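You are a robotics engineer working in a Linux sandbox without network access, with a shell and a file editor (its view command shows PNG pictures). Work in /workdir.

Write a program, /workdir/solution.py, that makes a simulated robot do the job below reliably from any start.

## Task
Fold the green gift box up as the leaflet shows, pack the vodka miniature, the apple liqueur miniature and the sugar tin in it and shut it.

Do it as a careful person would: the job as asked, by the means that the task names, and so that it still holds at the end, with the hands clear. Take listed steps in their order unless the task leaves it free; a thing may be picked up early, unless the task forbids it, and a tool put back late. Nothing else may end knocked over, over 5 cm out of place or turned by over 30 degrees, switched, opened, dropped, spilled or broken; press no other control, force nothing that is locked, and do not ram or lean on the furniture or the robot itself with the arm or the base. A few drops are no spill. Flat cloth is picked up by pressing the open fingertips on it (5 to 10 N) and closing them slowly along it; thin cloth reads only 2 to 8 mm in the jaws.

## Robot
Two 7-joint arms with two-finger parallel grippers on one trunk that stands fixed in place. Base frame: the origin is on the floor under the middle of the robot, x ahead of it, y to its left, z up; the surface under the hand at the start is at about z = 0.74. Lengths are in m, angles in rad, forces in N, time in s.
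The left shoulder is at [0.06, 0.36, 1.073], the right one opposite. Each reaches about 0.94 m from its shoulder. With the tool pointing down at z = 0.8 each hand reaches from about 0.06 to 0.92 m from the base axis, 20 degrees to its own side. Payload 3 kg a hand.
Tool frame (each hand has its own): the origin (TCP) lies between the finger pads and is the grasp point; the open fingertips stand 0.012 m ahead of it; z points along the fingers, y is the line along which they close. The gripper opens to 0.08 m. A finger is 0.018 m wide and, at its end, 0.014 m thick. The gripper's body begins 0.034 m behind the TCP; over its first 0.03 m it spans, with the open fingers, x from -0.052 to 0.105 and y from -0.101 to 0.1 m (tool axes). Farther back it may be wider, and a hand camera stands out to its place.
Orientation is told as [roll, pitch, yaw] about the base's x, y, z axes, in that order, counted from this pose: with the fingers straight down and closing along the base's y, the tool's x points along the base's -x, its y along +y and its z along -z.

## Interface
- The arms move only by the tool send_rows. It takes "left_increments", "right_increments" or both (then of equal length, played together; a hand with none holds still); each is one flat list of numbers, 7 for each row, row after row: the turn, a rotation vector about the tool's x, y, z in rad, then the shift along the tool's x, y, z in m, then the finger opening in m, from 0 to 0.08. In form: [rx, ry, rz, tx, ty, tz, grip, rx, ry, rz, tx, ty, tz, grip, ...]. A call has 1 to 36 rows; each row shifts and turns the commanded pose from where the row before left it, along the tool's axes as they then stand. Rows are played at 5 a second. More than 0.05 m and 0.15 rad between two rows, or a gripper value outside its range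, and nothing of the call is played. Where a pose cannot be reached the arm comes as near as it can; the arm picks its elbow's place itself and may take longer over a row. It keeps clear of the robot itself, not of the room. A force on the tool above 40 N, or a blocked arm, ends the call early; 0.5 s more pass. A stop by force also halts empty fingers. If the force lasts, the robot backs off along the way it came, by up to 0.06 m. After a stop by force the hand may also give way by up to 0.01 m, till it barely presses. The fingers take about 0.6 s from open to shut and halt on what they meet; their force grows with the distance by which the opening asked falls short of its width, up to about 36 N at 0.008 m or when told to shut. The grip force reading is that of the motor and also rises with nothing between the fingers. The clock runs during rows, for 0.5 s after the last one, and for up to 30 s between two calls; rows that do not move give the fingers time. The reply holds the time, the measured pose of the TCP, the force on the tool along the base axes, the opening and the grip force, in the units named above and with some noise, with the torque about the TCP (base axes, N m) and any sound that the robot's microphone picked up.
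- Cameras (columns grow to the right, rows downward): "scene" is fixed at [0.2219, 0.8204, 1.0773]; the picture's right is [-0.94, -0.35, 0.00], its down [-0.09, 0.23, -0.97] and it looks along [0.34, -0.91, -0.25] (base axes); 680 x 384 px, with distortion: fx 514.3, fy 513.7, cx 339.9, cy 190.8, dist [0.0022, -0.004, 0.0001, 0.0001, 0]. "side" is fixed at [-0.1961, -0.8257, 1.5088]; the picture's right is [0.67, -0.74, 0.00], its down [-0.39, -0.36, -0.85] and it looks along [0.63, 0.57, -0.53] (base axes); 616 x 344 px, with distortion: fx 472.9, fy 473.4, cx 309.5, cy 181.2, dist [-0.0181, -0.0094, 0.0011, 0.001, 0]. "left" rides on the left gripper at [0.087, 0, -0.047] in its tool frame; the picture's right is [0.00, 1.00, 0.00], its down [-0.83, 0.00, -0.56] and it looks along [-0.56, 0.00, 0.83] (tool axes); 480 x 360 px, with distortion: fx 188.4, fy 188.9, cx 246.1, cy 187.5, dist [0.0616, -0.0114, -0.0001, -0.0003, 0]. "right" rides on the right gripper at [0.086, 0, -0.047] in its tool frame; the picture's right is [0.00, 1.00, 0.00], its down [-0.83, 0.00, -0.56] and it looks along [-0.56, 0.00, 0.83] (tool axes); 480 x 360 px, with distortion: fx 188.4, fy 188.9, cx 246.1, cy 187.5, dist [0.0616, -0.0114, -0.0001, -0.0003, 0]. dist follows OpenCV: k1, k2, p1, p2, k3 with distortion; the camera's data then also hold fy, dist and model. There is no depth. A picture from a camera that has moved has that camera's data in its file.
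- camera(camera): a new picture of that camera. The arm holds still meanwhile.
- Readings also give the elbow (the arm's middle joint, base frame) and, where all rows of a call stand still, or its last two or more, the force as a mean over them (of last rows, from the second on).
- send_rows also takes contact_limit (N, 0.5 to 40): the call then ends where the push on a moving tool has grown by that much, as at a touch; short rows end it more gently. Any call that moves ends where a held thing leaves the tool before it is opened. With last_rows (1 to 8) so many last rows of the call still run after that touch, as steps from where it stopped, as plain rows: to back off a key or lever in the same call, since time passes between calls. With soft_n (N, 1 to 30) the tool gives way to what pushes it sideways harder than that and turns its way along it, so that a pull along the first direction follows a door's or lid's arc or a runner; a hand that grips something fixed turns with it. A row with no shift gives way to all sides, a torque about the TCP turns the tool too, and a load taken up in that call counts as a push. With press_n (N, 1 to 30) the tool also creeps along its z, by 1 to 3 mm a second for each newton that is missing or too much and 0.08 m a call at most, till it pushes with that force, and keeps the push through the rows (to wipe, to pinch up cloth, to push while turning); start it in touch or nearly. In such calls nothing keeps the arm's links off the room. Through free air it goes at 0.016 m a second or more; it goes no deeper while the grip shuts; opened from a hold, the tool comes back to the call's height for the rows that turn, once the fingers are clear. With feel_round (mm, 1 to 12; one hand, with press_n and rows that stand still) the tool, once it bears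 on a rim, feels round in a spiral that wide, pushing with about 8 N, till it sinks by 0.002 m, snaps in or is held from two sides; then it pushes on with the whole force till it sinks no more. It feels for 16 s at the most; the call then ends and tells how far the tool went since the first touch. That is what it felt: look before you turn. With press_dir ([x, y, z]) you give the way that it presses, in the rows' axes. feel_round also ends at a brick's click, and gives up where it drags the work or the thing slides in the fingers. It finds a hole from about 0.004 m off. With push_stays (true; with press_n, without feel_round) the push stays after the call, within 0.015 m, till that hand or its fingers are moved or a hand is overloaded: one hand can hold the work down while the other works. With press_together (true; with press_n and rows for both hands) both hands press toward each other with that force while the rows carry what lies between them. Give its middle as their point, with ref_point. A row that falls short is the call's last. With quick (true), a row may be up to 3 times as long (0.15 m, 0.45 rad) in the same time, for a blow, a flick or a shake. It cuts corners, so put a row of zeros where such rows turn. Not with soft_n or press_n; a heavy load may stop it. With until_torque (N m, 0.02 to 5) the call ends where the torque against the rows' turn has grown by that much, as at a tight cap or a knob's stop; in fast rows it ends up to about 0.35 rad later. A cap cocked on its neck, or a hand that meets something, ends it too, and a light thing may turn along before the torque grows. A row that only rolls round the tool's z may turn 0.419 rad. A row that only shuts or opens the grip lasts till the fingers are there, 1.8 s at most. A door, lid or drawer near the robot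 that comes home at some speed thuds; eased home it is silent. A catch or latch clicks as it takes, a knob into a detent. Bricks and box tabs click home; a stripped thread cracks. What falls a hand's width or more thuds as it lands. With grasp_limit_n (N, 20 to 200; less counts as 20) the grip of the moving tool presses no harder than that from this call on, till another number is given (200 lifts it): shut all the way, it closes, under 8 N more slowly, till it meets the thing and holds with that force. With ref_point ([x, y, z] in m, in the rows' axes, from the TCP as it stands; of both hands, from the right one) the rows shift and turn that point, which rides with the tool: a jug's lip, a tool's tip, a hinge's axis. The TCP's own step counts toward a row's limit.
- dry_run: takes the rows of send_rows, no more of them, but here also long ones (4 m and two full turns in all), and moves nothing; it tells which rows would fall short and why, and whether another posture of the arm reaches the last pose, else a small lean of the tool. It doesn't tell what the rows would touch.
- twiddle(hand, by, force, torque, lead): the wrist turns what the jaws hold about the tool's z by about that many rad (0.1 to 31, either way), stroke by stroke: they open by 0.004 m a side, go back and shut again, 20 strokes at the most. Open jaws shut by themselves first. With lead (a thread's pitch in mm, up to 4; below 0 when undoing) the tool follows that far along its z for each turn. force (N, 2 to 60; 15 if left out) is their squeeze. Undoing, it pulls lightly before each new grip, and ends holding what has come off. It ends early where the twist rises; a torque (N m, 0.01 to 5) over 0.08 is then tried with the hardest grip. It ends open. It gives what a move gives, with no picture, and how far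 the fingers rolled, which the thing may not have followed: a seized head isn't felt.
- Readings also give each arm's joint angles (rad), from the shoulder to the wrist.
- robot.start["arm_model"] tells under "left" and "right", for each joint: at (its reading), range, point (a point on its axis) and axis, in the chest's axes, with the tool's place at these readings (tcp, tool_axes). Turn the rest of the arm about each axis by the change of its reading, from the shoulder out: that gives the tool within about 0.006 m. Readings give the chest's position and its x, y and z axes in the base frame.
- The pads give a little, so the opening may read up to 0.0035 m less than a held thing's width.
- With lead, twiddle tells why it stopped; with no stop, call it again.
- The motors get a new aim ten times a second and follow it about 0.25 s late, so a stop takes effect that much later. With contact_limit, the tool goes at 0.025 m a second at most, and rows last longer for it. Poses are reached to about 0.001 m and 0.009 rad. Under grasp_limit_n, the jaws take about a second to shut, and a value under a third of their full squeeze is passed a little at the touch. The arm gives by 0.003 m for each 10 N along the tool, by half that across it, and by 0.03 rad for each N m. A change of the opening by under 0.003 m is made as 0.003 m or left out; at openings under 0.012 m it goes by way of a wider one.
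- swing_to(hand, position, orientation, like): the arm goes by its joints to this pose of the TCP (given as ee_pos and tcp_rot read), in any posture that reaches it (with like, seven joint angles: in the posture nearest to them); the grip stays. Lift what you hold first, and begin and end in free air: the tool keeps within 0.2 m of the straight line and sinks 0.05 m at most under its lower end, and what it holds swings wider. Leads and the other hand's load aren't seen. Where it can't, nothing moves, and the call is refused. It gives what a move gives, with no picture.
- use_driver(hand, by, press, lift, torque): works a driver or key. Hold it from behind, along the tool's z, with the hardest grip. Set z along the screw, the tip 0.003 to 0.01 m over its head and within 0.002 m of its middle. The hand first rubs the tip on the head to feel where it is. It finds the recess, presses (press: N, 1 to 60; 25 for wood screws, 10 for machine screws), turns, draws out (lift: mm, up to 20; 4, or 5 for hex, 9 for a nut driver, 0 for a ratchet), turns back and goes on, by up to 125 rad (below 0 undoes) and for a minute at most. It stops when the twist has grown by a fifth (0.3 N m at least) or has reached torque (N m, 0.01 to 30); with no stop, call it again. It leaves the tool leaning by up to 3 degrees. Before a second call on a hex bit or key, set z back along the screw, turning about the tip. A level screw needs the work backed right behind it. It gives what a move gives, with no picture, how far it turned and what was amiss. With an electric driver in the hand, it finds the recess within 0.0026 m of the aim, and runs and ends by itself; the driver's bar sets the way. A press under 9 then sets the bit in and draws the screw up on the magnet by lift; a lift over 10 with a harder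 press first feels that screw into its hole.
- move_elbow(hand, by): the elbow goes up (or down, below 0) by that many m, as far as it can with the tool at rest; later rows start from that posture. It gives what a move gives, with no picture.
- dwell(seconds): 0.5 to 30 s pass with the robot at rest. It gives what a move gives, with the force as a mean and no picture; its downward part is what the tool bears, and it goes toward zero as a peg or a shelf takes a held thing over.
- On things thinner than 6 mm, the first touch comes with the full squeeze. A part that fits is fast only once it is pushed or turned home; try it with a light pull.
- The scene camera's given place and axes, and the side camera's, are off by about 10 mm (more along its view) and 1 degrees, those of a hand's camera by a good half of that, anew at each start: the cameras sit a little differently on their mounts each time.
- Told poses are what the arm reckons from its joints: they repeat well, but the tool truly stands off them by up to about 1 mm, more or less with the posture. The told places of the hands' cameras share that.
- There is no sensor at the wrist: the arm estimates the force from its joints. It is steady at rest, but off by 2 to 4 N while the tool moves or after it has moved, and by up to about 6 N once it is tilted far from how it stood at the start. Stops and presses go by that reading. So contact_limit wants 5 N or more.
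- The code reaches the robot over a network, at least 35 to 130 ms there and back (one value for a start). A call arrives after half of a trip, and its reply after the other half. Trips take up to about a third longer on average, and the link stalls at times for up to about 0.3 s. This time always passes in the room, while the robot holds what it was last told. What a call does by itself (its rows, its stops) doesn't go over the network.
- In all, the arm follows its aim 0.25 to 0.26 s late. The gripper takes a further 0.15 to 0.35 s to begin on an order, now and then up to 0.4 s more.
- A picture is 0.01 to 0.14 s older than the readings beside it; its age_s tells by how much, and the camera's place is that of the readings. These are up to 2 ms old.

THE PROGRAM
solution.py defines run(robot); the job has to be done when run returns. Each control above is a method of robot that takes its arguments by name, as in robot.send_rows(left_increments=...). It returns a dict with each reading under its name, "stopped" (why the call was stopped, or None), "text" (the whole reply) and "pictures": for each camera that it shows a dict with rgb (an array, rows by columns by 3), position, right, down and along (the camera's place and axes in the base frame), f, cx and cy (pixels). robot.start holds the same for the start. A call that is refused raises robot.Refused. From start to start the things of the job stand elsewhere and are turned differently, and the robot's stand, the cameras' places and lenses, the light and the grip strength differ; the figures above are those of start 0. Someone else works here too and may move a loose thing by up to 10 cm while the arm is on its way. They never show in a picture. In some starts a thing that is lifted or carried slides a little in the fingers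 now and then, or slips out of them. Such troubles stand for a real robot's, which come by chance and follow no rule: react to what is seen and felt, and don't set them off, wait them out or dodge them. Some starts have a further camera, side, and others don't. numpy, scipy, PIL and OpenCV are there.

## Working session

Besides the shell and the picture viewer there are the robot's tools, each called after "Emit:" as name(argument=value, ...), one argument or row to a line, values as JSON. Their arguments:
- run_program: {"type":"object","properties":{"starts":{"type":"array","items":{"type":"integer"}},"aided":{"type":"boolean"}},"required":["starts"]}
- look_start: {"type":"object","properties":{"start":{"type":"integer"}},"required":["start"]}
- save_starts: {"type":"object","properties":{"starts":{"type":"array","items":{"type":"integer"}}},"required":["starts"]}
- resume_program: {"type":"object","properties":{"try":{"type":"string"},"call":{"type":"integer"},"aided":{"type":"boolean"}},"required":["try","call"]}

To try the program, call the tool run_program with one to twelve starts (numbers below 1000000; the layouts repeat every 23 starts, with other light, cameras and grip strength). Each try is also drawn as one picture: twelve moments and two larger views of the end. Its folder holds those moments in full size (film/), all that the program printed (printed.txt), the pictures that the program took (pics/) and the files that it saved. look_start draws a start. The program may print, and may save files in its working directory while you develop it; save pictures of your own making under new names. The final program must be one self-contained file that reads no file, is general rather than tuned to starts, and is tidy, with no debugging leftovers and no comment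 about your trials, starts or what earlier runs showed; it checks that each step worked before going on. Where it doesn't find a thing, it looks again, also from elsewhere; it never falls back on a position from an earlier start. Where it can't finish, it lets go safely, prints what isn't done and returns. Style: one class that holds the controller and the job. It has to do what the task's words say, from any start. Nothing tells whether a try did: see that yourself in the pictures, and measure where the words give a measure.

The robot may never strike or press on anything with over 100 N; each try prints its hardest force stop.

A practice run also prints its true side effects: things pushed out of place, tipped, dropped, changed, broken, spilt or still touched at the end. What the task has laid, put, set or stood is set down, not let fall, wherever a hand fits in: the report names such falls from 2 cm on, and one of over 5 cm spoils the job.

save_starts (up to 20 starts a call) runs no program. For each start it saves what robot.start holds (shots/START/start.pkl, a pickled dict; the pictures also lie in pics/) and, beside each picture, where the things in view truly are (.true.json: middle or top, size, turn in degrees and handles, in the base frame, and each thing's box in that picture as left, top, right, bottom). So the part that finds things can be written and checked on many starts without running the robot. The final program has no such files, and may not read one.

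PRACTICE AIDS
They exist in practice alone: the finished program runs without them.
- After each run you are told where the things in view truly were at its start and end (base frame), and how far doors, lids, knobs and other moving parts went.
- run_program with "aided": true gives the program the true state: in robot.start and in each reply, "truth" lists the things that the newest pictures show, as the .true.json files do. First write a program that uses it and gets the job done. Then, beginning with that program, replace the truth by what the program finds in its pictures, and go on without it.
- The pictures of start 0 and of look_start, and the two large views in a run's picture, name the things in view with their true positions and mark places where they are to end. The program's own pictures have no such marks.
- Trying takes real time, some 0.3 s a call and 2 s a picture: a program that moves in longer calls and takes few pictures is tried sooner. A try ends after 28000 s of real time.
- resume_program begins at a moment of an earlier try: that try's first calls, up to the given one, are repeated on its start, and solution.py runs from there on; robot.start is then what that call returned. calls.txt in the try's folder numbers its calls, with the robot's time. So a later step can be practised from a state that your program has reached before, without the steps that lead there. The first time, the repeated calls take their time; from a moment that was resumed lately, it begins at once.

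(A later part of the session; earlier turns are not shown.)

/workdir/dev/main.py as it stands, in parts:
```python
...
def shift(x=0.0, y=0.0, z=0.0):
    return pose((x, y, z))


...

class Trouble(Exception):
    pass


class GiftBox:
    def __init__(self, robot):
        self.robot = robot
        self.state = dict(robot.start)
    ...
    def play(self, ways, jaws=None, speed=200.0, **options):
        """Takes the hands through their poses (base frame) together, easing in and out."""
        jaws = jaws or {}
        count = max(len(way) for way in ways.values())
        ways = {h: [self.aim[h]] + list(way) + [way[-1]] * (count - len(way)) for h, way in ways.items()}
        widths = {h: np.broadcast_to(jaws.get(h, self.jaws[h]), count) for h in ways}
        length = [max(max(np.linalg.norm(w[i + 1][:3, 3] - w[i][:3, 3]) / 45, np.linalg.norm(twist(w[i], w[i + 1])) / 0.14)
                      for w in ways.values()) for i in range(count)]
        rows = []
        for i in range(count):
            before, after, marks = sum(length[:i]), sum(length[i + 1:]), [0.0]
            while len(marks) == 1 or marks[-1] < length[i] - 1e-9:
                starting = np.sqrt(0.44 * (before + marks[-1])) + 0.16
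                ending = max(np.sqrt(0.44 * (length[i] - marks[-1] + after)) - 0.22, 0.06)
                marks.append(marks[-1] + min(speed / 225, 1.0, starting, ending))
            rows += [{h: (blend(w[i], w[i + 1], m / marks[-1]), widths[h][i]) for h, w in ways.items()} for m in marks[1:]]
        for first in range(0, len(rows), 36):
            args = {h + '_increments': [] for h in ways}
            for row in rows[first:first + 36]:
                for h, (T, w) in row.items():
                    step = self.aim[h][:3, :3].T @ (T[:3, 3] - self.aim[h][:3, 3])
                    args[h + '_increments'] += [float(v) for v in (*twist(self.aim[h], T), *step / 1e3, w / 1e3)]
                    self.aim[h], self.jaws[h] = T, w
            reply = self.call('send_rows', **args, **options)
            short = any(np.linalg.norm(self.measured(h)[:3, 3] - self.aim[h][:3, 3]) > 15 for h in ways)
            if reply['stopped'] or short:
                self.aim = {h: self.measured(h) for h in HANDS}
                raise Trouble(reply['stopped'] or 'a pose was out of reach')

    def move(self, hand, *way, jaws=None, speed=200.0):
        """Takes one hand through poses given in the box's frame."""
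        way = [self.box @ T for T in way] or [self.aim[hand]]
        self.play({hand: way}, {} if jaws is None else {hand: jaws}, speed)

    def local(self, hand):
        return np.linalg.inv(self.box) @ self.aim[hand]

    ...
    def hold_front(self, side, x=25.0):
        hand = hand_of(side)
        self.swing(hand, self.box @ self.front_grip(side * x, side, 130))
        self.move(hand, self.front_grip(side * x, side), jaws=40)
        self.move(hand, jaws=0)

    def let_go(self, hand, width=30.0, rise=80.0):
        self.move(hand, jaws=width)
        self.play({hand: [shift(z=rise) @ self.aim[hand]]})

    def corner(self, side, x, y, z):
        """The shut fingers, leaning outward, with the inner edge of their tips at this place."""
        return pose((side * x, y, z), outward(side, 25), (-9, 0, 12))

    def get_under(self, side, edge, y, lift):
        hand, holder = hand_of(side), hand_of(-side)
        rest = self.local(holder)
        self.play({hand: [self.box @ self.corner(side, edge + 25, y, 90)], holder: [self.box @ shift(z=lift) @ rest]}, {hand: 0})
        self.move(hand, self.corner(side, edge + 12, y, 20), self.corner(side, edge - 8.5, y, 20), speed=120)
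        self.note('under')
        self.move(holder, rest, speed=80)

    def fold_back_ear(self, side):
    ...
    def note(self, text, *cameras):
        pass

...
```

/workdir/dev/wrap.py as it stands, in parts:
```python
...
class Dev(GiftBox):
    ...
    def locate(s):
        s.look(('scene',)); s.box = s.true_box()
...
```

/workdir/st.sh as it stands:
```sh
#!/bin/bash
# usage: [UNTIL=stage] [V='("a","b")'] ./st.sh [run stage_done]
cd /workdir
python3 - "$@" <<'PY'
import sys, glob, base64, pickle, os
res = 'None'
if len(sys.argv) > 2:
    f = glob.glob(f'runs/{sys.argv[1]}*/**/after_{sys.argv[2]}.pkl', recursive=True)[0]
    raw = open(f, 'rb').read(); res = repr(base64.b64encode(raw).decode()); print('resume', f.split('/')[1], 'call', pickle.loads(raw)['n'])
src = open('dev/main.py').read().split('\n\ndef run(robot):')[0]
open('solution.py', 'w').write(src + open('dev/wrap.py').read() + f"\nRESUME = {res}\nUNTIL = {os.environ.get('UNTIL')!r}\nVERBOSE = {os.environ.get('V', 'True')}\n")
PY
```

```bash
cd /workdir && cat dev/wrap.py dev/fake.py dev/geo.py dev/tools.py
```

```text
# ---- practice wrapper (never part of the final file)
import pickle, base64, time
np.set_printoptions(precision=1, suppress=True, linewidth=200)
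SHORT = {'front wall': 'F', 'back wall': 'B', 'tuck flap': 'tuck', 'lid': 'lid'}
for _s in ('left', 'right'):
    SHORT.update({f'{_s} {a}': _s[0] + b for a, b in (('front ear', 'fe'), ('back ear', 'be'), ('outer wall', 'o'), ('wall top', 't'), ('inner wall', 'i'), ('lid wing', 'w'))})
class Dev(GiftBox):
    def __init__(s, robot):
        s.n = 0; s.truth = {}; s.sounds = []
        super().__init__(robot); s.take(robot.start)
    def take(s, rep):
        t = rep.get('truth')
        if t:
            if isinstance(t, dict): t = t.get('things', t)
            for x in t: s.truth[x['name'].replace('green gift box ', '')] = dict(x, at=s.n)
        for l in (rep.get('text') or '').split('\n'):
            if any(k in l for k in ('click', 'sound', 'heard', 'thud')): s.sounds.append(l[:80])
    def call(s, control, **a):
        r = super().call(control, **a); s.n += 1; s.take(r); return r
    def look(s, cams):
        n0 = s.n
        for c in cams: s.call('camera', camera=c)
        return n0
    def note(s, text, *cams):
        if not VERBOSE or (VERBOSE is not True and not any(text.startswith(v) for v in VERBOSE)): return
        n0 = s.look(('scene',) + cams); b = s.truth['green gift box']
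        d = (np.linalg.inv(s.box) @ np.r_[np.array(b['centre']) * 1e3, 1])[:3]
        ang = ' '.join(f"{SHORT.get(k, k)}={v['now']:.1f}" for k, v in s.truth.items() if 'now' in v and v['at'] > n0 and abs(v['now']) > 1)
        print(f"#{s.n} {text}: box{np.round(d).astype(int)} {ang} |", ' '.join(f"{h[0]} w={s.width(h):.1f} F={np.round(s.box[:3,:3].T@s.force(h)).astype(int)}" for h in HANDS), *s.sounds); s.sounds = []
    def true_box(s):
        b = s.truth['green gift box']; c = np.array(b['centre']); yaw = b['yaw']; num = []
        for k, off in (('tuck flap', 90), ('lid', 90), ('back wall', 90), ('left inner wall', 180), ('right inner wall', 0), ('left wall top', 180), ('right wall top', 0), ('left outer wall', 180), ('right outer wall', 0), ('front wall', -90)):
            if k in s.truth and 'pivot' in s.truth[k] and s.truth[k]['at'] == b['at']:
                v = np.array(s.truth[k]['pivot']) - c
                d = (np.degrees(np.arctan2(v[1], v[0])) - off - yaw + 180) % 360 - 180
                if abs(d) < 1 and np.linalg.norm(v) > 0.1: num.append(d)
        if num: yaw += np.mean(num)
        return pose([c[0] * 1e3, c[1] * 1e3, TABLE], rz(yaw))
    def locate(s):
        s.look(('scene',)); s.box = s.true_box()
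def run(robot):
    c = Dev(robot); names = list(c.STAGES)
    if RESUME:
        st = pickle.loads(base64.b64decode(RESUME)); first = st.pop('_next'); c.__dict__.update(st); names = names[names.index(first):] if first in names else names[names.index(st['_done']) + 1:]
    try:
        for i, n in enumerate(names):
            getattr(c, 'stage_' + n)()
            st = {k: v for k, v in c.__dict__.items() if k not in ('robot', 'state')}; st['_done'] = n; st['_next'] = None
            if not getattr(robot, 'fake', False): pickle.dump(st, open(f'after_{n}.pkl', 'wb'))
            print(f'== {n} done at call {c.n}, t={c.state["clock"]}')
            if n == UNTIL: break
    except Trouble as e:
        print('TROUBLE', e); globals()['VERBOSE'] = True; c.note('trouble')
"""Kinematic stand-in for the robot: reports reach errors and arm-arm distance."""
import sys, pickle, json, glob, importlib.util, io, contextlib
sys.path.insert(0, '/workdir/dev')
from geo import *
from lib0 import rpy_of, rv
class Fake:
    fake = True
    class Refused(Exception): pass
    def __init__(s, n):
        s.start = pickle.load(open(f'/workdir/shots/{n}/start.pkl', 'rb'))
        s.things = sum([json.load(open(f))['things'] for f in glob.glob(f'/workdir/shots/{n}/pics/*.true.json')], [])
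        s.start['truth'] = s.things
        s.q = {h: np.array(s.start[h + '_joint angles']) for h in ('left', 'right')}
        s.T = {h: pose(s.start[h + '_ee_pos'], rot_of(s.start[h + '_tcp_rot'])) for h in s.q}
        s.w = {h: .08 for h in s.q}; s.t = 0; s.n = 0; s.log = []
    def rep(s):
        o = {'clock': round(s.t, 1), 'stopped': None, 'text': '', 'truth': s.things}
        for h in s.q:
            o.update({h + '_ee_pos': s.T[h][:3, 3].copy(), h + '_tcp_rot': rpy_of(s.T[h][:3, :3]), h + '_ft_force': np.zeros(3), h + '_torque': np.zeros(3), h + '_grip_width': s.w[h], h + '_gripper_force': 0., h + '_joint angles': s.q[h], h + '_elbow': frames(h, s.q[h])[3][:3, 3]})
        return o
    def send_rows(s, left_increments=None, right_increments=None, **kw):
        rows = {h: np.reshape(v, (-1, 7)) for h, v in (('left', left_increments), ('right', right_increments)) if v is not None}
        s.n += 1; worst = 0; near = (999,); low = (999,)
        for i in range(len(next(iter(rows.values())))):
            for h, r in rows.items():
                r = r[i]; assert np.linalg.norm(r[:3]) <= .1501 and np.linalg.norm(r[3:6]) <= .05 and 0 <= r[6] <= .08, r
                s.T[h] = s.T[h] @ pose(r[3:6], rv(r[:3])); s.w[h] = r[6]
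                s.q[h], e = ik(h, s.T[h], s.q[h]); worst = max(worst, e)
            A = {h: arm_parts(h, s.q[h], s.w[h]) for h in s.q}
            near = min(near, nearest(A['left'], A['right'])[0])
            low = min([low] + [(round(float(V[:, 2].min() - .74) * 1e3, 1), h, k) for h in A for k, V in A[h].items() if k[0] != 'f'])
            s.t += .2
        s.t += .6
        if worst > .002 or near[0] < 15 or low[0] < 15: s.log.append(f'call {s.n}: reach err {worst*1e3:.0f} near {near} low {low}')
        return s.rep()
    def camera(s, camera):
        s.n += 1; return {'pictures': {camera: s.start['pictures'].get(camera)}, 'truth': s.things}
    def move_elbow(s, hand, by):
        q = s.q[hand]; z0 = frames(hand, q)[3][2, 3]; sg = 1 if hand == 'left' else -1
        for _ in range(200):
            F = frames(hand, q)
            if abs(F[3][2, 3] - z0) >= abs(by): break
            n = np.linalg.svd(jac(hand, F))[2][-1] * .02
            if (frames(hand, q + n)[3][1, 3] - F[3][1, 3]) * sg * by > 0: n = -n
            q, e = ik(hand, s.T[hand], q + n)
        s.q[hand] = q; s.n += 1; s.log.append(f'elbow {hand} {np.round(q,2)} {np.round(F[3][:3,3],2)}'); return s.rep()
    def swing_to(s, hand, position, orientation, like=None):
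        s.T[hand] = pose(position, rot_of(orientation)); s.q[hand], e = ik(hand, s.T[hand], like, 100); s.n += 1
        if e > .002: s.log.append(f'swing {hand} err {e}')
        return s.rep()
    def dwell(s, seconds): s.n += 1; return s.rep()
if __name__ == '__main__':
    spec = importlib.util.spec_from_file_location('sol', '/workdir/solution.py'); m = importlib.util.module_from_spec(spec); spec.loader.exec_module(m)
    for n in sys.argv[1:]:
        f = Fake(int(n))
        with contextlib.redirect_stdout(io.StringIO()): m.run(f)
        print(n, 'calls', f.n, 't %.0f' % f.t); print('\n'.join('   ' + l for l in f.log[:14]))
"""Offline geometry: Panda FK/IK, convex hulls of arm, hand and box, distances."""
import numpy as np, itertools, cv2
from scipy.optimize import nnls
from scipy.spatial import ConvexHull
from scipy.spatial.transform import Rotation as Rot
import sys; sys.path.insert(0, '/workdir/dev')
from lib0 import pose, rx, ry, rz, R0, logR, lerp, shifted, rot_of
DH = [(0, .333, 0), (0, 0, -90), (0, .316, 90), (.0825, 0, 90), (-.0825, .384, -90), (0, 0, 90), (.088, 0, 90)]
LO = np.array([-2.862, -1.728, -2.862, 0.105, -2.862, -0.576, -3.648]); HI = np.array([2.862, 1.728, 2.862, 3.037, 2.862, 3.124, 2.077])
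def std(h, r):
    s = 1 if h == 'right' else -1
    return np.array([s * r[0], r[1], s * r[2], -r[3], s * r[4], np.pi - r[5], s * r[6] + np.pi / 4])
_RX = {a: rx(a) for a in (0, 90, -90)}
def frames(h, r):
    T = pose([0.06, 0.36 if h == 'left' else -0.36, 0.74]); out = []
    for (a, d, al), q in zip(DH, std(h, r)):
        c, s = np.cos(q), np.sin(q)
        T = T @ pose(np.array([a, 0, 0]) + _RX[al] @ [0, 0, d], _RX[al] @ np.array([[c, -s, 0], [s, c, 0], [0, 0, 1]])); out.append(T)
    out.append(T @ TOOL)
    return out
TOOL = pose([0, 0, 0.207], rz(135))
def jac(h, F):
    s = 1 if h == 'right' else -1
    sg = [s, 1, s, -1, s, -1, s]
    z = np.array([F[i][:3, 2] * sg[i] for i in range(7)]); p = np.array([F[i][:3, 3] for i in range(7)])
    return np.vstack([np.cross(z, F[7][:3, 3] - p).T, z.T])
HOME = np.array([0.15, 0.0, 0.1, 2.2, 0, 0.9, 0.25])
def ik(h, T, r=None, n=30):
    r = HOME.copy() if r is None else np.array(r, float)
    for _ in range(n):
        F = frames(h, r); e = np.r_[T[:3, 3] - F[7][:3, 3], logR(T[:3, :3] @ F[7][:3, :3].T)]
        if np.abs(e).max() < 1e-4: break
        J = jac(h, F); free = np.ones(7)
        for _k in range(3):
            Jf = J * free; d = Jf.T @ np.linalg.solve(Jf @ Jf.T + 1e-4 * np.eye(6), e)
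            d *= min(1, 0.3 / np.abs(d).max()); bad = ((r + d < LO) | (r + d > HI)) & (free > 0)
            if not bad.any(): break
            free[bad] = 0
        r = np.clip(r + d, LO, HI)
    return r, float(np.linalg.norm(e[:3]) + 0.1 * np.linalg.norm(e[3:]))
def track(h, T, r=None):
    r = HOME.copy() if r is None else r; A = frames(h, r)[7]
    k = int(max(np.linalg.norm(T[:3, 3] - A[:3, 3]) / .04, np.linalg.norm(logR(A[:3, :3].T @ T[:3, :3])) / .15)) + 1
    for i in range(k): r, e = ik(h, lerp(A, T, (i + 1) / k), r)
    return r, e
def box8(x, y, z): return np.array(list(itertools.product(x, y, z)), float)
def cyl(c, ax, r, a, b, n=12):
    t = np.arange(n) * 2 * np.pi / n; u = np.eye(3)[(ax + 1) % 3]; v = np.eye(3)[(ax + 2) % 3]
    return np.vstack([np.array(c) + np.eye(3)[ax] * s + r * (np.cos(t)[:, None] * u + np.sin(t)[:, None] * v) for s in (a, b)])
def hand_parts(w):
    w = w * 500; P = {}
    for s, nm in ((1, 'f+'), (-1, 'f-')):
        P[nm] = np.vstack([box8([-9, 9], [s * w, s * (w + 14)], [12, -8]), box8([-10.5, 10.5], [s * w, s * (w + 26)], [-30, -42])])
    P['body'] = np.vstack([box8([-19, 19], [-101, 100], [-34]), box8([-27, 27], [-104, 100], [-70]), box8([-31.6, 31.6], [-100, 90], [-100]), box8([-15, 15], [-104, 0], [-122])])
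    P['bbox'] = box8([-52, -31], [-20, 20], [-90, -44])
    P['cam'] = box8([-13, 13], [-13, 13], [-13, 13]) @ ry(-34).T + [92, 0, -58]
    P['stick'] = np.vstack([box8([30], [-5, 5], [-90, -100]), box8([90], [-5, 5], [-58, -68])])
    P['l7'] = np.vstack([cyl([0, 0, 0], 2, 44, -100, -155), box8([-34, 34], [88], [-105, -125])])
    return {k: v / 1e3 for k, v in P.items()}
LINK = {3: np.vstack([cyl([0, 0, 0], 2, 55, -50, 110), cyl([-82.5, 0, 0], 1, 55, 80, 124)]),
        4: [np.vstack([cyl([0, 0, 0], 2, 55, -265, -200), cyl([0, 70, 0], 2, 35, -160, -150)]), np.vstack([cyl([0, 75, 0], 2, 33, -160, -150), cyl([0, 0, 0], 1, 50, 42, 120)])],
        5: np.vstack([cyl([0, 0, 0], 2, 47, -44, 56), cyl([88, 0, 0], 1, 44, -51, 82)])}
FLIP = {'left': -1, 'right': 1}
def tf(T, V): return V @ T[:3, :3].T + T[:3, 3]
def hand_at(T, w): return {k: tf(T, v) for k, v in hand_parts(w).items()}
def arm_parts(h, r, w):
    F = frames(h, r); P = hand_at(F[7], w)
    m = FLIP[h]
    P['l4'] = tf(F[3], LINK[3] * [1, 1, m] / 1e3); P['l5a'] = tf(F[4], LINK[4][0] * [1, m, 1] / 1e3); P['l5b'] = tf(F[4], LINK[4][1] * [1, m, 1] / 1e3); P['l6'] = tf(F[5], LINK[5] * [1, 1, m] / 1e3)
    return P
def dist(A, B):
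    c = A.mean(0); M = np.zeros((5, len(A) + len(B)))
    M[:3, :len(A)] = (A - c).T; M[:3, len(A):] = -(B - c).T; M[3, :len(A)] = 30; M[4, len(A):] = 30
    x, res = nnls(M, np.array([0, 0, 0, 30., 30.]), maxiter=2000)
    return res
def nearest(PA, PB, k=1, skip=()):
    out = []
    for a, A in PA.items():
        for b, B in PB.items():
            if (a, b) in skip: continue
            gap = np.linalg.norm(np.maximum(0, np.maximum(A.min(0) - B.max(0), B.min(0) - A.max(0))))
            out.append((gap, a, b))
    out.sort(); res = []
    for g, a, b in out:
        if len(res) >= k and g > sorted(res)[k - 1][0] / 1e3: break
        res.append((round(dist(PA[a], PB[b]) * 1e3, 1), a, b))
    return sorted(res)[:k]
def mirror(p): return [(-x, y) for x, y in p]
def rect(x0, x1, y0, y1): return [(x0, y0), (x1, y0), (x1, y1), (x0, y1)]
# name: (parent, hinge point, hinge axis, outline)
PANELS = {'base': (None, None, None, rect(-103.4, 103.4, -61.6, 61.6)),
          'F': ('base', (0, -61.6), (-1, 0), rect(-100, 100, -124.3, -61.6)), 'B': ('base', (0, 61.6), (1, 0), rect(-100, 100, 61.6, 124.6)),
          'lid': ('B', (0, 124.6), (1, 0), rect(-92, 92, 124.6, 243.9)), 'tuck': ('lid', (0, 243.9), (1, 0), [(-90, 243.9), (90, 243.9), (90, 282), (84, 295), (72, 300), (-72, 300), (-84, 295), (-90, 282)])}
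for s, n in ((1, 'r'), (-1, 'l')):
    m = (lambda p: p) if s > 0 else mirror
    ear = [(100, 65), (157.5, 66), (157.5, 107), (132, 121), (100, 122.5)]
    PANELS[n + 'be'] = ('B', (s * 100, 0), (0, -s), m(ear)); PANELS[n + 'fe'] = ('F', (s * 100, 0), (0, -s), m([(x, -y) for x, y in ear]))
    PANELS[n + 'o'] = ('base', (s * 103.4, 0), (0, -s), m(rect(103.4, 166.3, -63.5, 63.5)))
    PANELS[n + 't'] = (n + 'o', (s * 166.3, 0), (0, -s), m(rect(166.3, 173.1, -60, 60)))
    PANELS[n + 'i'] = (n + 't', (s * 173.1, 0), (0, -s), m([(173.1, -59.5), (234, -55.5), (234, 55.5), (173.1, 59.5)]))
    PANELS[n + 'w'] = ('lid', (s * 92, 0), (0, -s), m([(92, 126.5), (100, 127), (112, 133.3), (125.3, 146), (146.5, 178), (146.5, 222), (92, 240)]))
def box_frames(B, ang):
    F = {}
    for n, (par, p, a, _) in PANELS.items():
        if par is None: F[n] = B; continue
        R = Rot.from_rotvec(np.array([a[0], a[1], 0.]) * np.radians(ang.get(n, 0))).as_matrix(); p = np.array([p[0], p[1], 1.5]) / 1e3
        F[n] = F[par] @ pose(p - R @ p, R)
    return F
def box_parts(B, ang):
    F = box_frames(B, ang)
    return {n: tf(F[n], np.array([(x, y, z) for x, y in PANELS[n][3] for z in (0, 3)]) / 1e3) for n in PANELS}
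def draw(parts, cam, img, colour=None):
    """parts: list of (vertices, colour); cam: function points -> (u, v, depth)."""
    faces = []
    for V, col in parts:
        H = ConvexHull(V, qhull_options='QJ'); u, v, d = cam(V)
        for f, eq in zip(H.simplices, H.equations):
            faces.append((np.c_[u[f], v[f], d[f]], np.array(col) * (0.55 + 0.45 * abs(eq[:3] @ [0.3, 0.45, 0.84]))))
    Z = np.full(img.shape[:2], 1e9)
    for t, col in faces:
        x0, y0 = np.maximum(np.floor(t[:, :2].min(0)).astype(int), 0); x1, y1 = np.minimum(np.ceil(t[:, :2].max(0)).astype(int) + 1, img.shape[1::-1])
        M = np.c_[t[:, :2], np.ones(3)]
        if x1 <= x0 or y1 <= y0 or abs(np.linalg.det(M)) < 1e-3: continue
        X, Y = np.meshgrid(np.arange(x0, x1), np.arange(y0, y1)); b = np.stack([X, Y, np.ones_like(X)], -1) @ np.linalg.inv(M)
        z = b @ t[:, 2]; m = (b >= -1e-6).all(-1) & (z < Z[y0:y1, x0:x1])
        Z[y0:y1, x0:x1][m] = z[m]; img[y0:y1, x0:x1][m] = col
    return img
def ortho(parts, centre, az, el, scale=1000, size=(420, 420)):
    f = -np.array([np.cos(np.radians(el)) * np.cos(np.radians(az)), np.cos(np.radians(el)) * np.sin(np.radians(az)), np.sin(np.radians(el))])
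    r = np.array([-np.sin(np.radians(az)), np.cos(np.radians(az)), 0]); dn = np.cross(f, r)
    return draw(parts, lambda V: ((V - centre) @ r * scale + size[0] / 2, (V - centre) @ dn * scale + size[1] / 2, (V - centre) @ f), np.full((size[1], size[0], 3), 245, np.uint8))
import cv2,numpy as np,glob,sys
def project(p,P):
    d=np.asarray(P,float)-p['position']
    z=d@p['along']; x=d@p['right']/z; y=d@p['down']/z
    k1,k2,p1,p2,k3=p['dist']; r2=x*x+y*y; f=1+k1*r2+k2*r2*r2+k3*r2**3
    u=p['cx']+p['f']*(x*f+2*p1*x*y+p2*(r2+2*x*x)); v=p['cy']+p['fy']*(y*f+p1*(r2+2*y*y)+2*p2*x*y)
    bad=(z<=0.01)|(r2>3.5)
    return np.where(bad,-99,u),np.where(bad,-99,v)
def mont(files,out,cols=3,w=None,labels=True):
    ims=[cv2.imread(f) if isinstance(f,str) else f for f in files]
    w=w or 1800//cols
    ims=[cv2.resize(i,(w,int(i.shape[0]*w/i.shape[1])),interpolation=cv2.INTER_CUBIC) for i in ims]
    h=max(i.shape[0] for i in ims)
    ims=[np.pad(i,((0,h-i.shape[0]),(0,0),(0,0))) for i in ims]
    if labels:
        for i,f in zip(ims,files):
            if isinstance(f,str): cv2.putText(i,f.split('/')[-1][:-4],(5,18),0,0.55,(0,0,255),2)
    while len(ims)%cols: ims.append(ims[0]*0)
    cv2.imwrite(out,np.vstack([np.hstack(ims[i:i+cols]) for i in range(0,len(ims),cols)]))
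if __name__=='__main__':
    # usage: tools.py run glob cols [width] [from] [to]
    run=sorted(glob.glob('/workdir/runs/*'))[-1] if sys.argv[1]=='last' else glob.glob('/workdir/runs/'+sys.argv[1]+'*')[0]
    fs=sorted(sum([glob.glob(run+'/'+g) for g in sys.argv[2].split(',')],[]))
    a=int(sys.argv[5]) if len(sys.argv)>5 else 0; b=int(sys.argv[6]) if len(sys.argv)>6 else None
    print(run,len(fs))
    mont(fs[a:b],'/workdir/v/m.png',int(sys.argv[3]),int(sys.argv[4]) if len(sys.argv)>4 else None)
```

```bash
cd /workdir && ./st.sh && tail -5 solution.py
```

```text
        print('TROUBLE', e); globals()['VERBOSE'] = True; c.note('trouble')

RESUME = None
UNTIL = None
VERBOSE = True
```

Emit:
run_program(
  starts=[22],
  aided=true,
)

```text
start 22: the program ran to its end; ended at 127 s after 57 calls; force stops 0; side effects: none; picture: runs/041_start22/film.png
truly, at the start (base frame, m): green gift box middle [0.477, 0.067, 0.741], turned -93.0 degrees; vodka miniature middle [0.439, -0.247, 0.75], turned -108.0 degrees; green gift box inside top [0.481, 0.067, 0.743], turned -93.0 degrees; apple liqueur miniature middle [0.673, -0.192, 0.75], turned 126.0 degrees; sugar tin middle [0.775, 0.191, 0.749], turned -144.0 degrees; green gift box left lid wing middle [0.669, 0.171, 0.741], turned to 0.0 degrees (shut 90.0, open 0.0); green gift box left back ear middle [0.576, 0.189, 0.741], turned to 0.0 degrees (shut 90.0, open 0.0); green gift box lid middle [0.661, 0.056, 0.741], turned to -0.0 degrees (shut 90.0, open 0.0); green gift box back wall middle [0.57, 0.061, 0.741], turned to -0.0 degrees (shut 90.0, open 0.0); green gift box right inner wall middle [0.465, -0.137, 0.741], turned to 0.0 degrees (shut 90.0, open 0.0); green gift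 box left outer wall middle [0.485, 0.202, 0.741], turned to 0.0 degrees (shut 90.0, open 0.0); green gift box left wall top middle [0.487, 0.236, 0.741], turned to 0.0 degrees (shut 90.0, open 0.0); green gift box right back ear middle [0.561, -0.066, 0.741], turned to 0.0 degrees (shut 90.0, open 0.0); green gift box left inner wall middle [0.489, 0.271, 0.741], turned to 0.0 degrees (shut 90.0, open 0.0); green gift box right wall top middle [0.467, -0.103, 0.741], turned to 0.0 degrees (shut 90.0, open 0.0); green gift box tuck flap middle [0.749, 0.051, 0.741], turned to -0.0 degrees (shut 90.0, open 0.0)
truly, at the end (base frame, m): green gift box middle [0.482, 0.068, 0.742], turned -94.0 degrees; vodka miniature middle [0.439, -0.247, 0.75], turned -108.0 degrees; green gift box inside top [0.486, 0.067, 0.743], turned -94.0 degrees; apple liqueur miniature middle [0.673, -0.192, 0.75], turned 126.0 degrees; sugar tin middle [0.775, 0.191, 0.749], turned -144.0 degrees; green gift box front wall middle [0.418, 0.072, 0.773], turned to 86.5 degrees (shut 90.0, open 0.0); green gift box right front ear middle [0.439, -0.032, 0.773], turned to 86.0 degrees (shut 90.0, open 0.0); green gift box left back ear middle [0.581, 0.189, 0.742], turned to 0.1 degrees (shut 90.0, open 0.0); green gift box left inner wall middle [0.495, 0.271, 0.742], turned to -0.0 degrees (shut 90.0, open 0.0); green gift box left wall top middle [0.492, 0.237, 0.742], turned to -0.0 degrees (shut 90.0, open 0.0); green gift box left outer wall middle [0.49, 0.202, 0.742], turned to 0.3 degrees (shut 90.0, open 0.0); green gift box right outer wall middle [0.473, -0.064, 0.756], turned to 26.6 degrees (shut 90.0, open 0.0); green gift box right wall top middle [0.471, -0.095, 0.772], turned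 to 6.6 degrees (shut 90.0, open 0.0); green gift box left front ear middle [0.423, 0.199, 0.771], turned to -8.0 degrees (shut 90.0, open 0.0); green gift box left lid wing middle [0.674, 0.171, 0.742], turned to 0.1 degrees (shut 90.0, open 0.0); green gift box right inner wall middle [0.47, -0.122, 0.792], turned to 4.6 degrees (shut 90.0, open 0.0)
truly, parts that move: green gift box left lid wing turns from 90 (shut) to 0 (open) degrees: 0 at the start, 0 to 0.1 on the way, 0.1 at the end; green gift box left back ear turns from 90 (shut) to 0 (open) degrees: 0 at the start, 0 to 0.1 on the way, 0.1 at the end; green gift box lid turns from 90 (shut) to 0 (open) degrees: -0 at the start, -0 to 0.1 on the way, 0.1 at the end; green gift box back wall turns from 90 (shut) to 0 (open) degrees: -0 at the start, -0 to 0.6 on the way, -0 at the end; green gift box right inner wall turns from 90 (shut) to 0 (open) degrees: 0 at the start, -0.9 to 11 on the way, 4.6 at the end; green gift box left outer wall turns from 90 (shut) to 0 (open) degrees: 0 at the start, 0 to 0.6 on the way, 0.3 at the end; green gift box left wall top turns from 90 (shut) to 0 (open) degrees: 0 at the start, 0 to 0 on the way, -0 at the end; green gift box right back ear turns from 90 (shut) to 0 (open) degrees: 0 at the start, 0 to 145 on the way, 85.5 at the end
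#15 front held: box[-1  5  1] F=145.3 lfe=-20.6 rfe=-20.6 | l w=75.2 F=[ 0 -5  8] r w=80.2 F=[-2  0 11]
#18 front: box[-1  4  2] F=86.2 lfe=-8.1 rfe=-8.1 | l w=76.0 F=[ 2  0 -3] r w=80.2 F=[-1  1 -2]
== front done at call 18, t=49.2
#27 under: box[-1 -2 64] rt=-1.4 ro=-6.7 F=77.4 lfe=-8.1 rfe=-8.1 | l w=3.0 F=[ 0  0 -2] r w=0.0 F=[-1  1  0]
#31 back ear held: box[-1  0  2] rbe=145.0 F=89.9 lfe=-8.1 rfe=-8.1 | l w=3.0 F=[0 0 0] r w=0.0 F=[ 0  2 -1]
#33 back ear: box[-1  0  2] rbe=85.5 F=89.9 lfe=-8.1 rfe=-8.1 | l w=3.0 F=[ 1  0 -1] r w=0.0 F=[-1  1 -3]
#37 front ear held: box[-1  0  2] rbe=85.5 F=90.1 lfe=-8.0 rfe=146.0 | l w=3.0 F=[ 0  0 -2] r w=0.0 F=[0 2 0]
#39 front ear: box[-1  0  2] rbe=85.5 F=90.1 lfe=-8.0 rfe=86.0 | l w=3.0 F=[ 1  1 -2] r w=0.0 F=[1 0 0]
#42 under: box[-1 -1 47] rbe=85.5 F=80.9 lfe=-8.0 rfe=86.0 | l w=3.0 F=[ 0  1 -3] r w=0.0 F=[-1  1 -3]
#46 side held: box[-1  0  2] ri=10.2 rbe=85.5 rt=13.8 ro=54.6 F=90.0 lfe=-8.0 rfe=87.3 | l w=3.0 F=[ 1 -1  0] r w=0.0 F=[-1  0 -2]
#48 side: box[-1  0  2] ri=4.7 rt=6.6 ro=27.0 F=90.1 lfe=-8.0 rfe=86.0 | l w=3.0 F=[ 2 -1 -2] r w=0.0 F=[ 0  2 -2]
== right_flaps done at call 50, t=117.8
TROUBLE stopped in row 4 (right hand): the held thing left the tool; the commanded pose is now the measured one
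#57 trouble: box[0 1 2] ri=4.6 rt=6.6 ro=26.6 F=86.5 lfe=-8.0 rfe=86.0 | l w=0.0 F=[-1 -1  0] r w=0.0 F=[-1  0  0]
```

View /workdir/runs/041_start22/film.png

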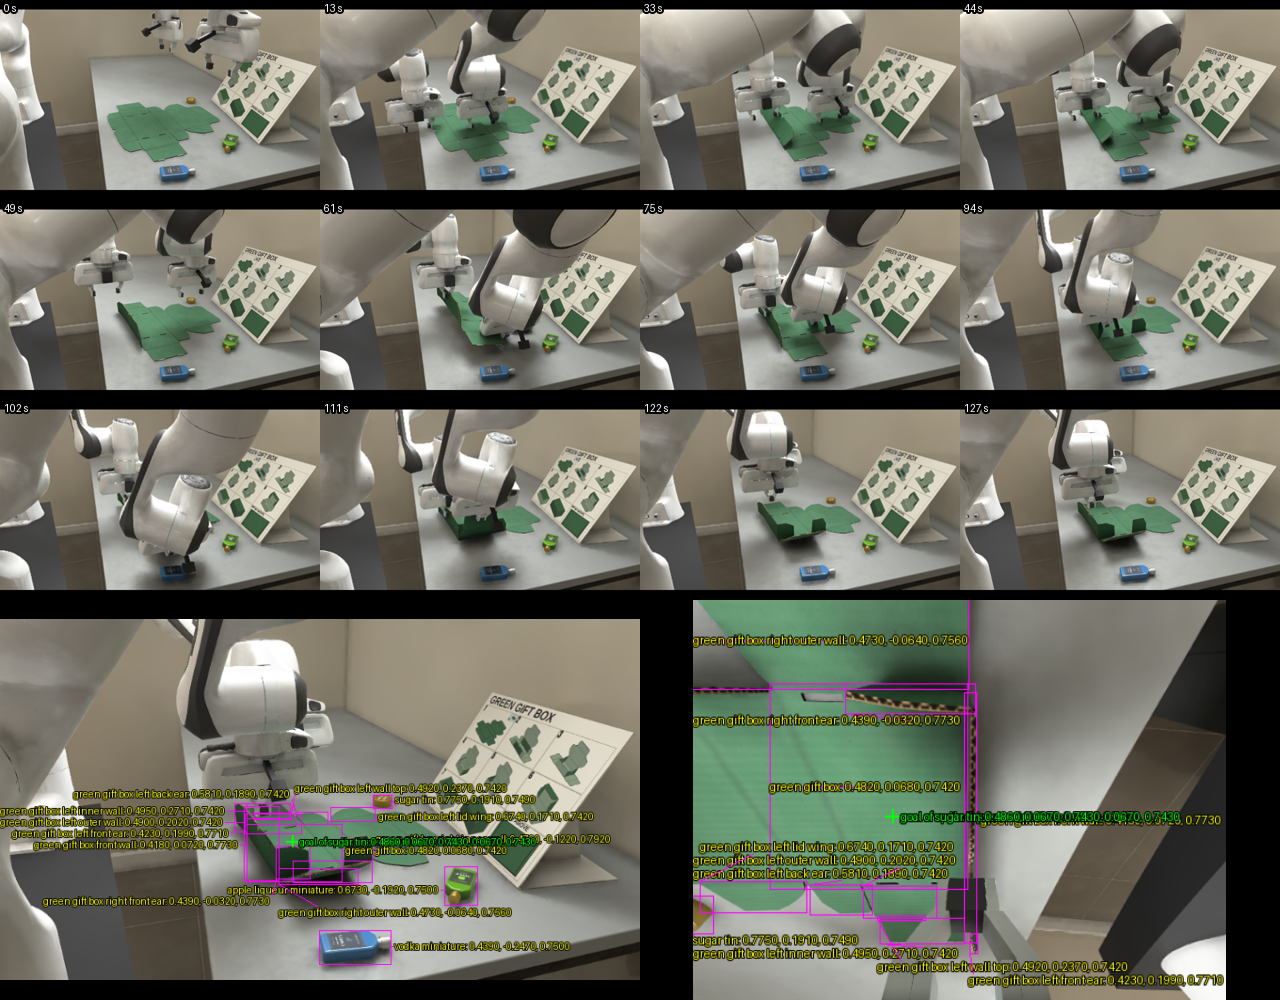

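```bash
cd /workdir && tail -12 runs/041_start22/calls.txt | cut -c1-250; ls runs/041_start22 runs/041_start22/pics
```

```text
46 111.0 s camera
47 114.4 s send_rows
48 114.4 s camera
49 115.6 s send_rows
50 117.8 s send_rows
51 119.7 s swing_to
52 122.2 s swing_to
53 124.3 s send_rows
54 125.7 s send_rows
55 125.8 s camera
56 127.0 s send_rows
57 127.1 s camera
runs/041_start22:
calls.txt
film
film.png
pics
printed.txt
solution.py

runs/041_start22/pics:
000_left.json
000_left.png
000_right.json
000_right.png
000_scene.json
000_scene.png
000_side.json
000_side.png
001_scene.json
001_scene.png
021_scene.json
021_scene.png
025_scene.json
025_scene.png
026_scene.json
026_scene.png
032_scene.json
032_scene.png
035_scene.json
035_scene.png
041_scene.json
041_scene.png
043_scene.json
043_scene.png
049_scene.json
049_scene.png
051_scene.json
051_scene.png
055_scene.json
055_scene.png
060_scene.json
060_scene.png
062_scene.json
062_scene.png
070_scene.json
070_scene.png
072_scene.json
072_scene.png
```

```bash
cd /workdir && python3 - <<'E'
s=open('dev/main.py').read()
s=s.replace("""class Trouble(Exception):
    pass
""","""class Trouble(Exception):
    pass


class Slipped(Trouble):
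    pass
""")
s=s.replace("""                raise Trouble(reply['stopped'] or 'a pose was out of reach')""","""                why = reply['stopped'] or 'a pose was out of reach'
                raise Slipped(why) if 'left the tool' in why else Trouble(why)""")
s=s.replace("""        rest = self.local(holder)
        self.play({hand: [self.box @ self.corner(side, edge + 25, y, 90)], holder: [self.box @ shift(z=lift) @ rest]}, {hand: 0})
        self.move(hand, self.corner(side, edge + 12, y, 20), self.corner(side, edge - 8.5, y, 20), speed=120)
        self.note('under')
        self.move(holder, rest, speed=80)
""","""        for _ in range(4):
            rest = self.local(holder)
            try:
                self.play({hand: [self.box @ self.corner(side, edge + 25, y, 90)], holder: [self.box @ shift(z=lift) @ rest]}, {hand: 0})
                self.move(hand, self.corner(side, edge + 12, y, 20), self.corner(side, edge - 8.5, y, 20), speed=120)
                self.note('under')
                self.move(holder, rest, speed=80)
                return
            except Slipped:
                self.note('slipped')
                self.let_go(holder, 40, 40)
                self.move(hand, self.corner(side, edge + 25, y, 25), self.corner(side, edge + 25, y, 90))
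                self.locate()
                self.hold_front(-side)
                self.locate()
        raise Trouble('the box keeps slipping')
""")
open('dev/main.py','w').write(s)
E
./st.sh 041 right_flaps
```

```text
Traceback (most recent call last):
  File "<stdin>", line 4, in <module>
IndexError: list index out of range
```

Emit:
resume_program(
  try="041_start22",
  call=50,
  aided=true,
)

```text
start 22: the program crashed; ended at 120 s after 3 calls; force stops 0; side effects: none; picture: runs/042_start22/film.png
truly, at the start (base frame, m): green gift box middle [0.477, 0.067, 0.741], turned -93.0 degrees; vodka miniature middle [0.439, -0.247, 0.75], turned -108.0 degrees; green gift box inside top [0.481, 0.067, 0.743], turned -93.0 degrees; apple liqueur miniature middle [0.673, -0.192, 0.75], turned 126.0 degrees; sugar tin middle [0.775, 0.191, 0.749], turned -144.0 degrees; green gift box left lid wing middle [0.669, 0.171, 0.741], turned to 0.0 degrees (shut 90.0, open 0.0); green gift box left back ear middle [0.576, 0.189, 0.741], turned to 0.0 degrees (shut 90.0, open 0.0); green gift box lid middle [0.661, 0.056, 0.741], turned to -0.0 degrees (shut 90.0, open 0.0); green gift box back wall middle [0.57, 0.061, 0.741], turned to -0.0 degrees (shut 90.0, open 0.0); green gift box right inner wall middle [0.465, -0.137, 0.741], turned to 0.0 degrees (shut 90.0, open 0.0); green gift box left outer wall middle [0.485, 0.202, 0.741], turned to 0.0 degrees (shut 90.0, open 0.0); green gift box left wall top middle [0.487, 0.236, 0.741], turned to 0.0 degrees (shut 90.0, open 0.0); green gift box right back ear middle [0.561, -0.066, 0.741], turned to 0.0 degrees (shut 90.0, open 0.0); green gift box left inner wall middle [0.489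, 0.271, 0.741], turned to 0.0 degrees (shut 90.0, open 0.0); green gift box right wall top middle [0.467, -0.103, 0.741], turned to 0.0 degrees (shut 90.0, open 0.0); green gift box tuck flap middle [0.749, 0.051, 0.741], turned to -0.0 degrees (shut 90.0, open 0.0)
truly, at the end (base frame, m): green gift box middle [0.481, 0.068, 0.742], turned -94.0 degrees; vodka miniature middle [0.439, -0.247, 0.75], turned -108.0 degrees; green gift box inside top [0.485, 0.067, 0.743], turned -94.0 degrees; apple liqueur miniature middle [0.673, -0.192, 0.75], turned 126.0 degrees; sugar tin middle [0.775, 0.191, 0.749], turned -144.0 degrees; green gift box front wall middle [0.417, 0.072, 0.773], turned to 86.5 degrees (shut 90.0, open 0.0); green gift box left front ear middle [0.423, 0.199, 0.771], turned to -8.0 degrees (shut 90.0, open 0.0); green gift box right front ear middle [0.438, -0.031, 0.773], turned to 86.0 degrees (shut 90.0, open 0.0); green gift box left outer wall middle [0.49, 0.202, 0.742], turned to 0.5 degrees (shut 90.0, open 0.0); green gift box right back ear middle [0.565, -0.041, 0.769], turned to 85.5 degrees (shut 90.0, open 0.0); green gift box back wall middle [0.574, 0.061, 0.742], turned to -0.0 degrees (shut 90.0, open 0.0); green gift box right outer wall middle [0.471, -0.064, 0.756], turned to 27.0 degrees (shut 90.0, open 0.0); green gift box left wall top middle [0.493, 0.237, 0.742], turned to -0.0 degrees (shut 90.0, open 0.0); green gift box right wall top middle [0.469, -0.094, 0.772], turned to 6.6 degrees (shut 90.0, open 0.0); green gift box left back ear middle [0.581, 0.188, 0.742], turned to 0.1 degrees (shut 90.0, open 0.0); green gift box right inner wall middle [0.467, -0.121, 0.793], turned to 4.7 degrees (shut 90.0, open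 0.0)
truly, parts that move: green gift box left lid wing turns from 90 (shut) to 0 (open) degrees: 0 at the start, 0 to 0 on the way, 0 at the end; green gift box left back ear turns from 90 (shut) to 0 (open) degrees: 0 at the start, 0 to 0.1 on the way, 0.1 at the end; green gift box lid turns from 90 (shut) to 0 (open) degrees: -0 at the start, -0 to 0.1 on the way, 0.1 at the end; green gift box back wall turns from 90 (shut) to 0 (open) degrees: -0 at the start, -0 to 0.6 on the way, -0 at the end; green gift box right inner wall turns from 90 (shut) to 0 (open) degrees: 0 at the start, -0.9 to 11 on the way, 4.7 at the end; green gift box left outer wall turns from 90 (shut) to 0 (open) degrees: 0 at the start, 0 to 0.6 on the way, 0.5 at the end; green gift box left wall top turns from 90 (shut) to 0 (open) degrees: 0 at the start, 0 to 0 on the way, -0 at the end; green gift box right back ear turns from 90 (shut) to 0 (open) degrees: 0 at the start, 0 to 145 on the way, 85.5 at the end
Traceback (most recent call last):
  File "solution.py", line 395, in run
    getattr(c, 'stage_' + n)()
    ~~~~~~~~~~~~~~~~~~~~~~~~^^
  File "solution.py", line 316, in stage_front
    self.raise_front()
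    ~~~~~~~~~~~~~~~~^^
  File "solution.py", line 170, in raise_front
    self.swing(worker, self.box @ shift(x=68 * side) @ finger(-135, 200))
    ~~~~~~~~~~^^^^^^^^^^^^^^^^^^^^^^^^^^^^^^^^^^^^^^^^^^^^^^^^^^^^^^^^^^^
  File "solution.py", line 144, in swing
    self.call('swing_to', hand=hand, position=[float(v) for v in T[:3, 3] / 1e3], orientation=[float(v) for v in rpy], like=like)
    ~~~~~~~~~^^^^^^^^^^^^^^^^^^^^^^^^^^^^^^^^^^^^^^^^^^^^^^^^^^^^^^^^^^^^^^^^^^^^^^^^^^^^^^^^^^^^^^^^^^^^^^^^^^^^^^^^^^^^^^^^^^^^
  File "solution.py", line 367, in call
    r = super().call(control, **a); s.n += 1; s.take(r); return r
  File "solution.py", line 86, in call
    reply = getattr(self.robot, control)(**args)
Refused: it found no way there; nothing moved
```

```bash
cd /workdir && sed -i "s/if not getattr(robot, 'fake', False):/if type(robot).__name__ != 'Fake':/" dev/wrap.py && V='("slipped","front held","back","ear p","up","level","top","shut","free")' ./st.sh && tail -3 solution.py
```

```text
RESUME = None
UNTIL = None
VERBOSE = ("slipped","front held","back","ear p","up","level","top","shut","free")
```

Emit:
run_program(
  starts=[22],
  aided=true,
)

```text
start 22: the program ran to its end; ended at 238 s after 110 calls; force stops 0; side effects: none; picture: runs/043_start22/film.png
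truly, at the start (base frame, m): green gift box middle [0.477, 0.067, 0.741], turned -93.0 degrees; vodka miniature middle [0.439, -0.247, 0.75], turned -108.0 degrees; green gift box inside top [0.481, 0.067, 0.743], turned -93.0 degrees; apple liqueur miniature middle [0.673, -0.192, 0.75], turned 126.0 degrees; sugar tin middle [0.775, 0.191, 0.749], turned -144.0 degrees; green gift box left lid wing middle [0.669, 0.171, 0.741], turned to 0.0 degrees (shut 90.0, open 0.0); green gift box left back ear middle [0.576, 0.189, 0.741], turned to 0.0 degrees (shut 90.0, open 0.0); green gift box lid middle [0.661, 0.056, 0.741], turned to -0.0 degrees (shut 90.0, open 0.0); green gift box back wall middle [0.57, 0.061, 0.741], turned to -0.0 degrees (shut 90.0, open 0.0); green gift box right inner wall middle [0.465, -0.137, 0.741], turned to 0.0 degrees (shut 90.0, open 0.0); green gift box left outer wall middle [0.485, 0.202, 0.741], turned to 0.0 degrees (shut 90.0, open 0.0); green gift box left wall top middle [0.487, 0.236, 0.741], turned to 0.0 degrees (shut 90.0, open 0.0); green gift box right back ear middle [0.561, -0.066, 0.741], turned to 0.0 degrees (shut 90.0, open 0.0); green gift box left inner wall middle [0.489, 0.271, 0.741], turned to 0.0 degrees (shut 90.0, open 0.0); green gift box right wall top middle [0.467, -0.103, 0.741], turned to 0.0 degrees (shut 90.0, open 0.0); green gift box tuck flap middle [0.749, 0.051, 0.741], turned to -0.0 degrees (shut 90.0, open 0.0)
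truly, at the end (base frame, m): green gift box middle [0.481, 0.06, 0.742], turned -93.0 degrees; vodka miniature middle [0.439, -0.247, 0.75], turned -108.0 degrees; green gift box inside top [0.485, 0.06, 0.743], turned -93.0 degrees; apple liqueur miniature middle [0.673, -0.192, 0.75], turned 126.0 degrees; sugar tin middle [0.775, 0.191, 0.749], turned -144.0 degrees; green gift box left outer wall middle [0.488, 0.195, 0.742], turned to 0.5 degrees (shut 90.0, open 0.0); green gift box left front ear middle [0.45, 0.167, 0.773], turned to 79.2 degrees (shut 90.0, open 0.0); green gift box left wall top middle [0.489, 0.23, 0.742], turned to 0.2 degrees (shut 90.0, open 0.0); green gift box left back ear middle [0.579, 0.183, 0.745], turned to 7.8 degrees (shut 90.0, open 0.0); green gift box left inner wall middle [0.491, 0.264, 0.743], turned to 0.1 degrees (shut 90.0, open 0.0); green gift box right front ear middle [0.441, -0.04, 0.773], turned to 85.5 degrees (shut 90.0, open 0.0); green gift box right wall top middle [0.474, -0.101, 0.773], turned to 3.8 degrees (shut 90.0, open 0.0); green gift box right inner wall middle [0.473, -0.13, 0.792], turned to 2.0 degrees (shut 90.0, open 0.0); green gift box right outer wall middle [0.475, -0.071, 0.757], turned to 28.3 degrees (shut 90.0, open 0.0); green gift box back wall middle [0.574, 0.056, 0.742], turned to -0.0 degrees (shut 90.0, open 0.0); green gift box right back ear middle [0.568, -0.046, 0.769], turned to 86.4 degrees (shut 90.0, open 0.0)
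truly, parts that move: green gift box left lid wing turns from 90 (shut) to 0 (open) degrees: 0 at the start, 0 to 0.1 on the way, 0.1 at the end; green gift box left back ear turns from 90 (shut) to 0 (open) degrees: 0 at the start, 0 to 23.7 on the way, 7.8 at the end; green gift box lid turns from 90 (shut) to 0 (open) degrees: -0 at the start, -0 to 0.3 on the way, 0 at the end; green gift box back wall turns from 90 (shut) to 0 (open) degrees: -0 at the start, -0.1 to 0.7 on the way, -0 at the end; green gift box right inner wall turns from 90 (shut) to 0 (open) degrees: 0 at the start, -0.9 to 7.9 on the way, 2 at the end; green gift box left outer wall turns from 90 (shut) to 0 (open) degrees: 0 at the start, -6.9 to 0.7 on the way, 0.5 at the end; green gift box left wall top turns from 90 (shut) to 0 (open) degrees: 0 at the start, -1.6 to 0.2 on the way, 0.2 at the end; green gift box right back ear turns from 90 (shut) to 0 (open) degrees: 0 at the start, 0 to 147.2 on the way, 86.4 at the end
#15 front held: box[-1  5  1] F=145.8 lfe=-21.9 rfe=-21.9 | l w=75.2 F=[-1 -6  9] r w=80.2 F=[ 0  2 12]
== front done at call 17, t=49.5
#29 back ear held: box[ 0 -1  2] rbe=146.9 F=89.7 lfe=-8.9 rfe=-8.9 | l w=3.0 F=[ 1  0 -1] r w=0.0 F=[ 1  2 -2]
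#31 back ear: box[ 0 -1  2] rbe=86.6 F=89.8 lfe=-8.9 rfe=-8.9 | l w=3.0 F=[ 1  0 -1] r w=0.0 F=[-2  0 -2]
== right_flaps done at call 43, t=117.6
#54 back ear held: box[10  1  2] lbe=7.9 ro=28.1 F=89.9 lfe=-8.9 rfe=85.3 | l w=0.0 F=[0 0 0] r w=3.0 F=[-1  0  1]
#56 back ear: box[10  1  2] lbe=7.9 rt=3.8 ro=28.1 F=89.9 lfe=-8.9 rfe=85.3 | l w=0.0 F=[ 1  0 -3] r w=3.0 F=[-1  0  0]
== left_flaps done at call 60, t=165.6
#70 ear pinched: box[ 0 -1  2] lbe=7.8 rt=3.8 ro=28.1 F=89.8 lfe=79.2 rfe=85.3 | l w=0.0 F=[ 0  1 -1] r w=3.0 F=[ 0 -2 -1]
#72 back raised: box[ 0 -1  2] lbe=7.8 ri=2.0 rt=3.8 ro=28.1 F=89.8 lfe=79.2 rfe=85.3 | l w=0.0 F=[ 0  1 -1] r w=3.0 F=[-2 -1  0]
#77 back rests: box[-1 -1  2] lbe=7.8 ri=2.0 rt=3.8 ro=28.1 F=89.9 lfe=79.2 rfe=85.3 | l w=30.0 F=[ 1  1 -3] r w=3.0 F=[-1  0 -1]
#80 ear pinched: box[ 0 -1  2] lbe=7.8 rt=3.8 ro=28.1 F=89.8 lfe=79.2 rfe=85.3 | l w=0.0 F=[ 0 -1  1] r w=3.0 F=[-1  0  0]
#82 back raised: box[-1 -1  2] lbe=7.8 ri=2.0 rt=3.8 ro=28.1 F=89.9 lfe=79.2 rfe=85.3 | l w=0.0 F=[ 1 -1 -2] r w=3.0 F=[-3 -1 -2]
== back done at call 84, t=212.8
#90 up: box[-1  0  2] lbe=7.8 ri=2.0 rbe=86.4 rt=3.8 ro=28.3 lfe=79.2 rfe=85.3 | l w=0.0 F=[ 1  0 -1] r w=44.1 F=[-2  0  0]
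#93 level: box[-1  0  2] lbe=7.8 ri=2.0 rbe=86.4 rt=3.8 ro=28.3 F=87.0 lfe=79.2 rfe=85.3 | l w=0.0 F=[ 1  1 -1] r w=44.1 F=[ 0  0 -3]
#96 top 60: box[-1  0  2] lbe=7.8 ri=2.0 rbe=86.4 rt=3.8 ro=28.3 F=87.0 lfe=79.2 rfe=85.3 | l w=0.0 F=[ 1  0 -1] r w=41.0 F=[-1 -1 -1]
#99 top 70: box[-1  0  2] lbe=7.8 ri=2.0 rbe=86.4 rt=3.8 ro=28.3 F=87.0 lfe=79.2 rfe=85.3 | l w=0.0 F=[ 1  1 -1] r w=35.0 F=[ 0 -1  0]
#102 top 80: box[-1  0  2] lbe=7.8 ri=2.0 rbe=86.4 rt=3.8 ro=28.3 F=87.0 lfe=79.2 rfe=85.3 | l w=0.0 F=[ 1  0 -2] r w=25.8 F=[-1  2 -1]
#106 shut: box[-1  0  2] lbe=7.8 ri=2.0 rbe=86.4 rt=3.8 ro=28.3 F=87.0 lfe=79.2 rfe=85.5 | l w=0.0 F=[ 1  1 -1] r w=9.9 F=[-1  2  0]
#110 free: box[-1  0  2] lbe=7.8 ri=2.0 rbe=86.4 rt=3.8 ro=28.3 lfe=79.2 rfe=85.5 | l w=0.0 F=[ 1  0 -2] r w=39.9 F=[ 0  1 -1]
== right_side done at call 110, t=237.9
```

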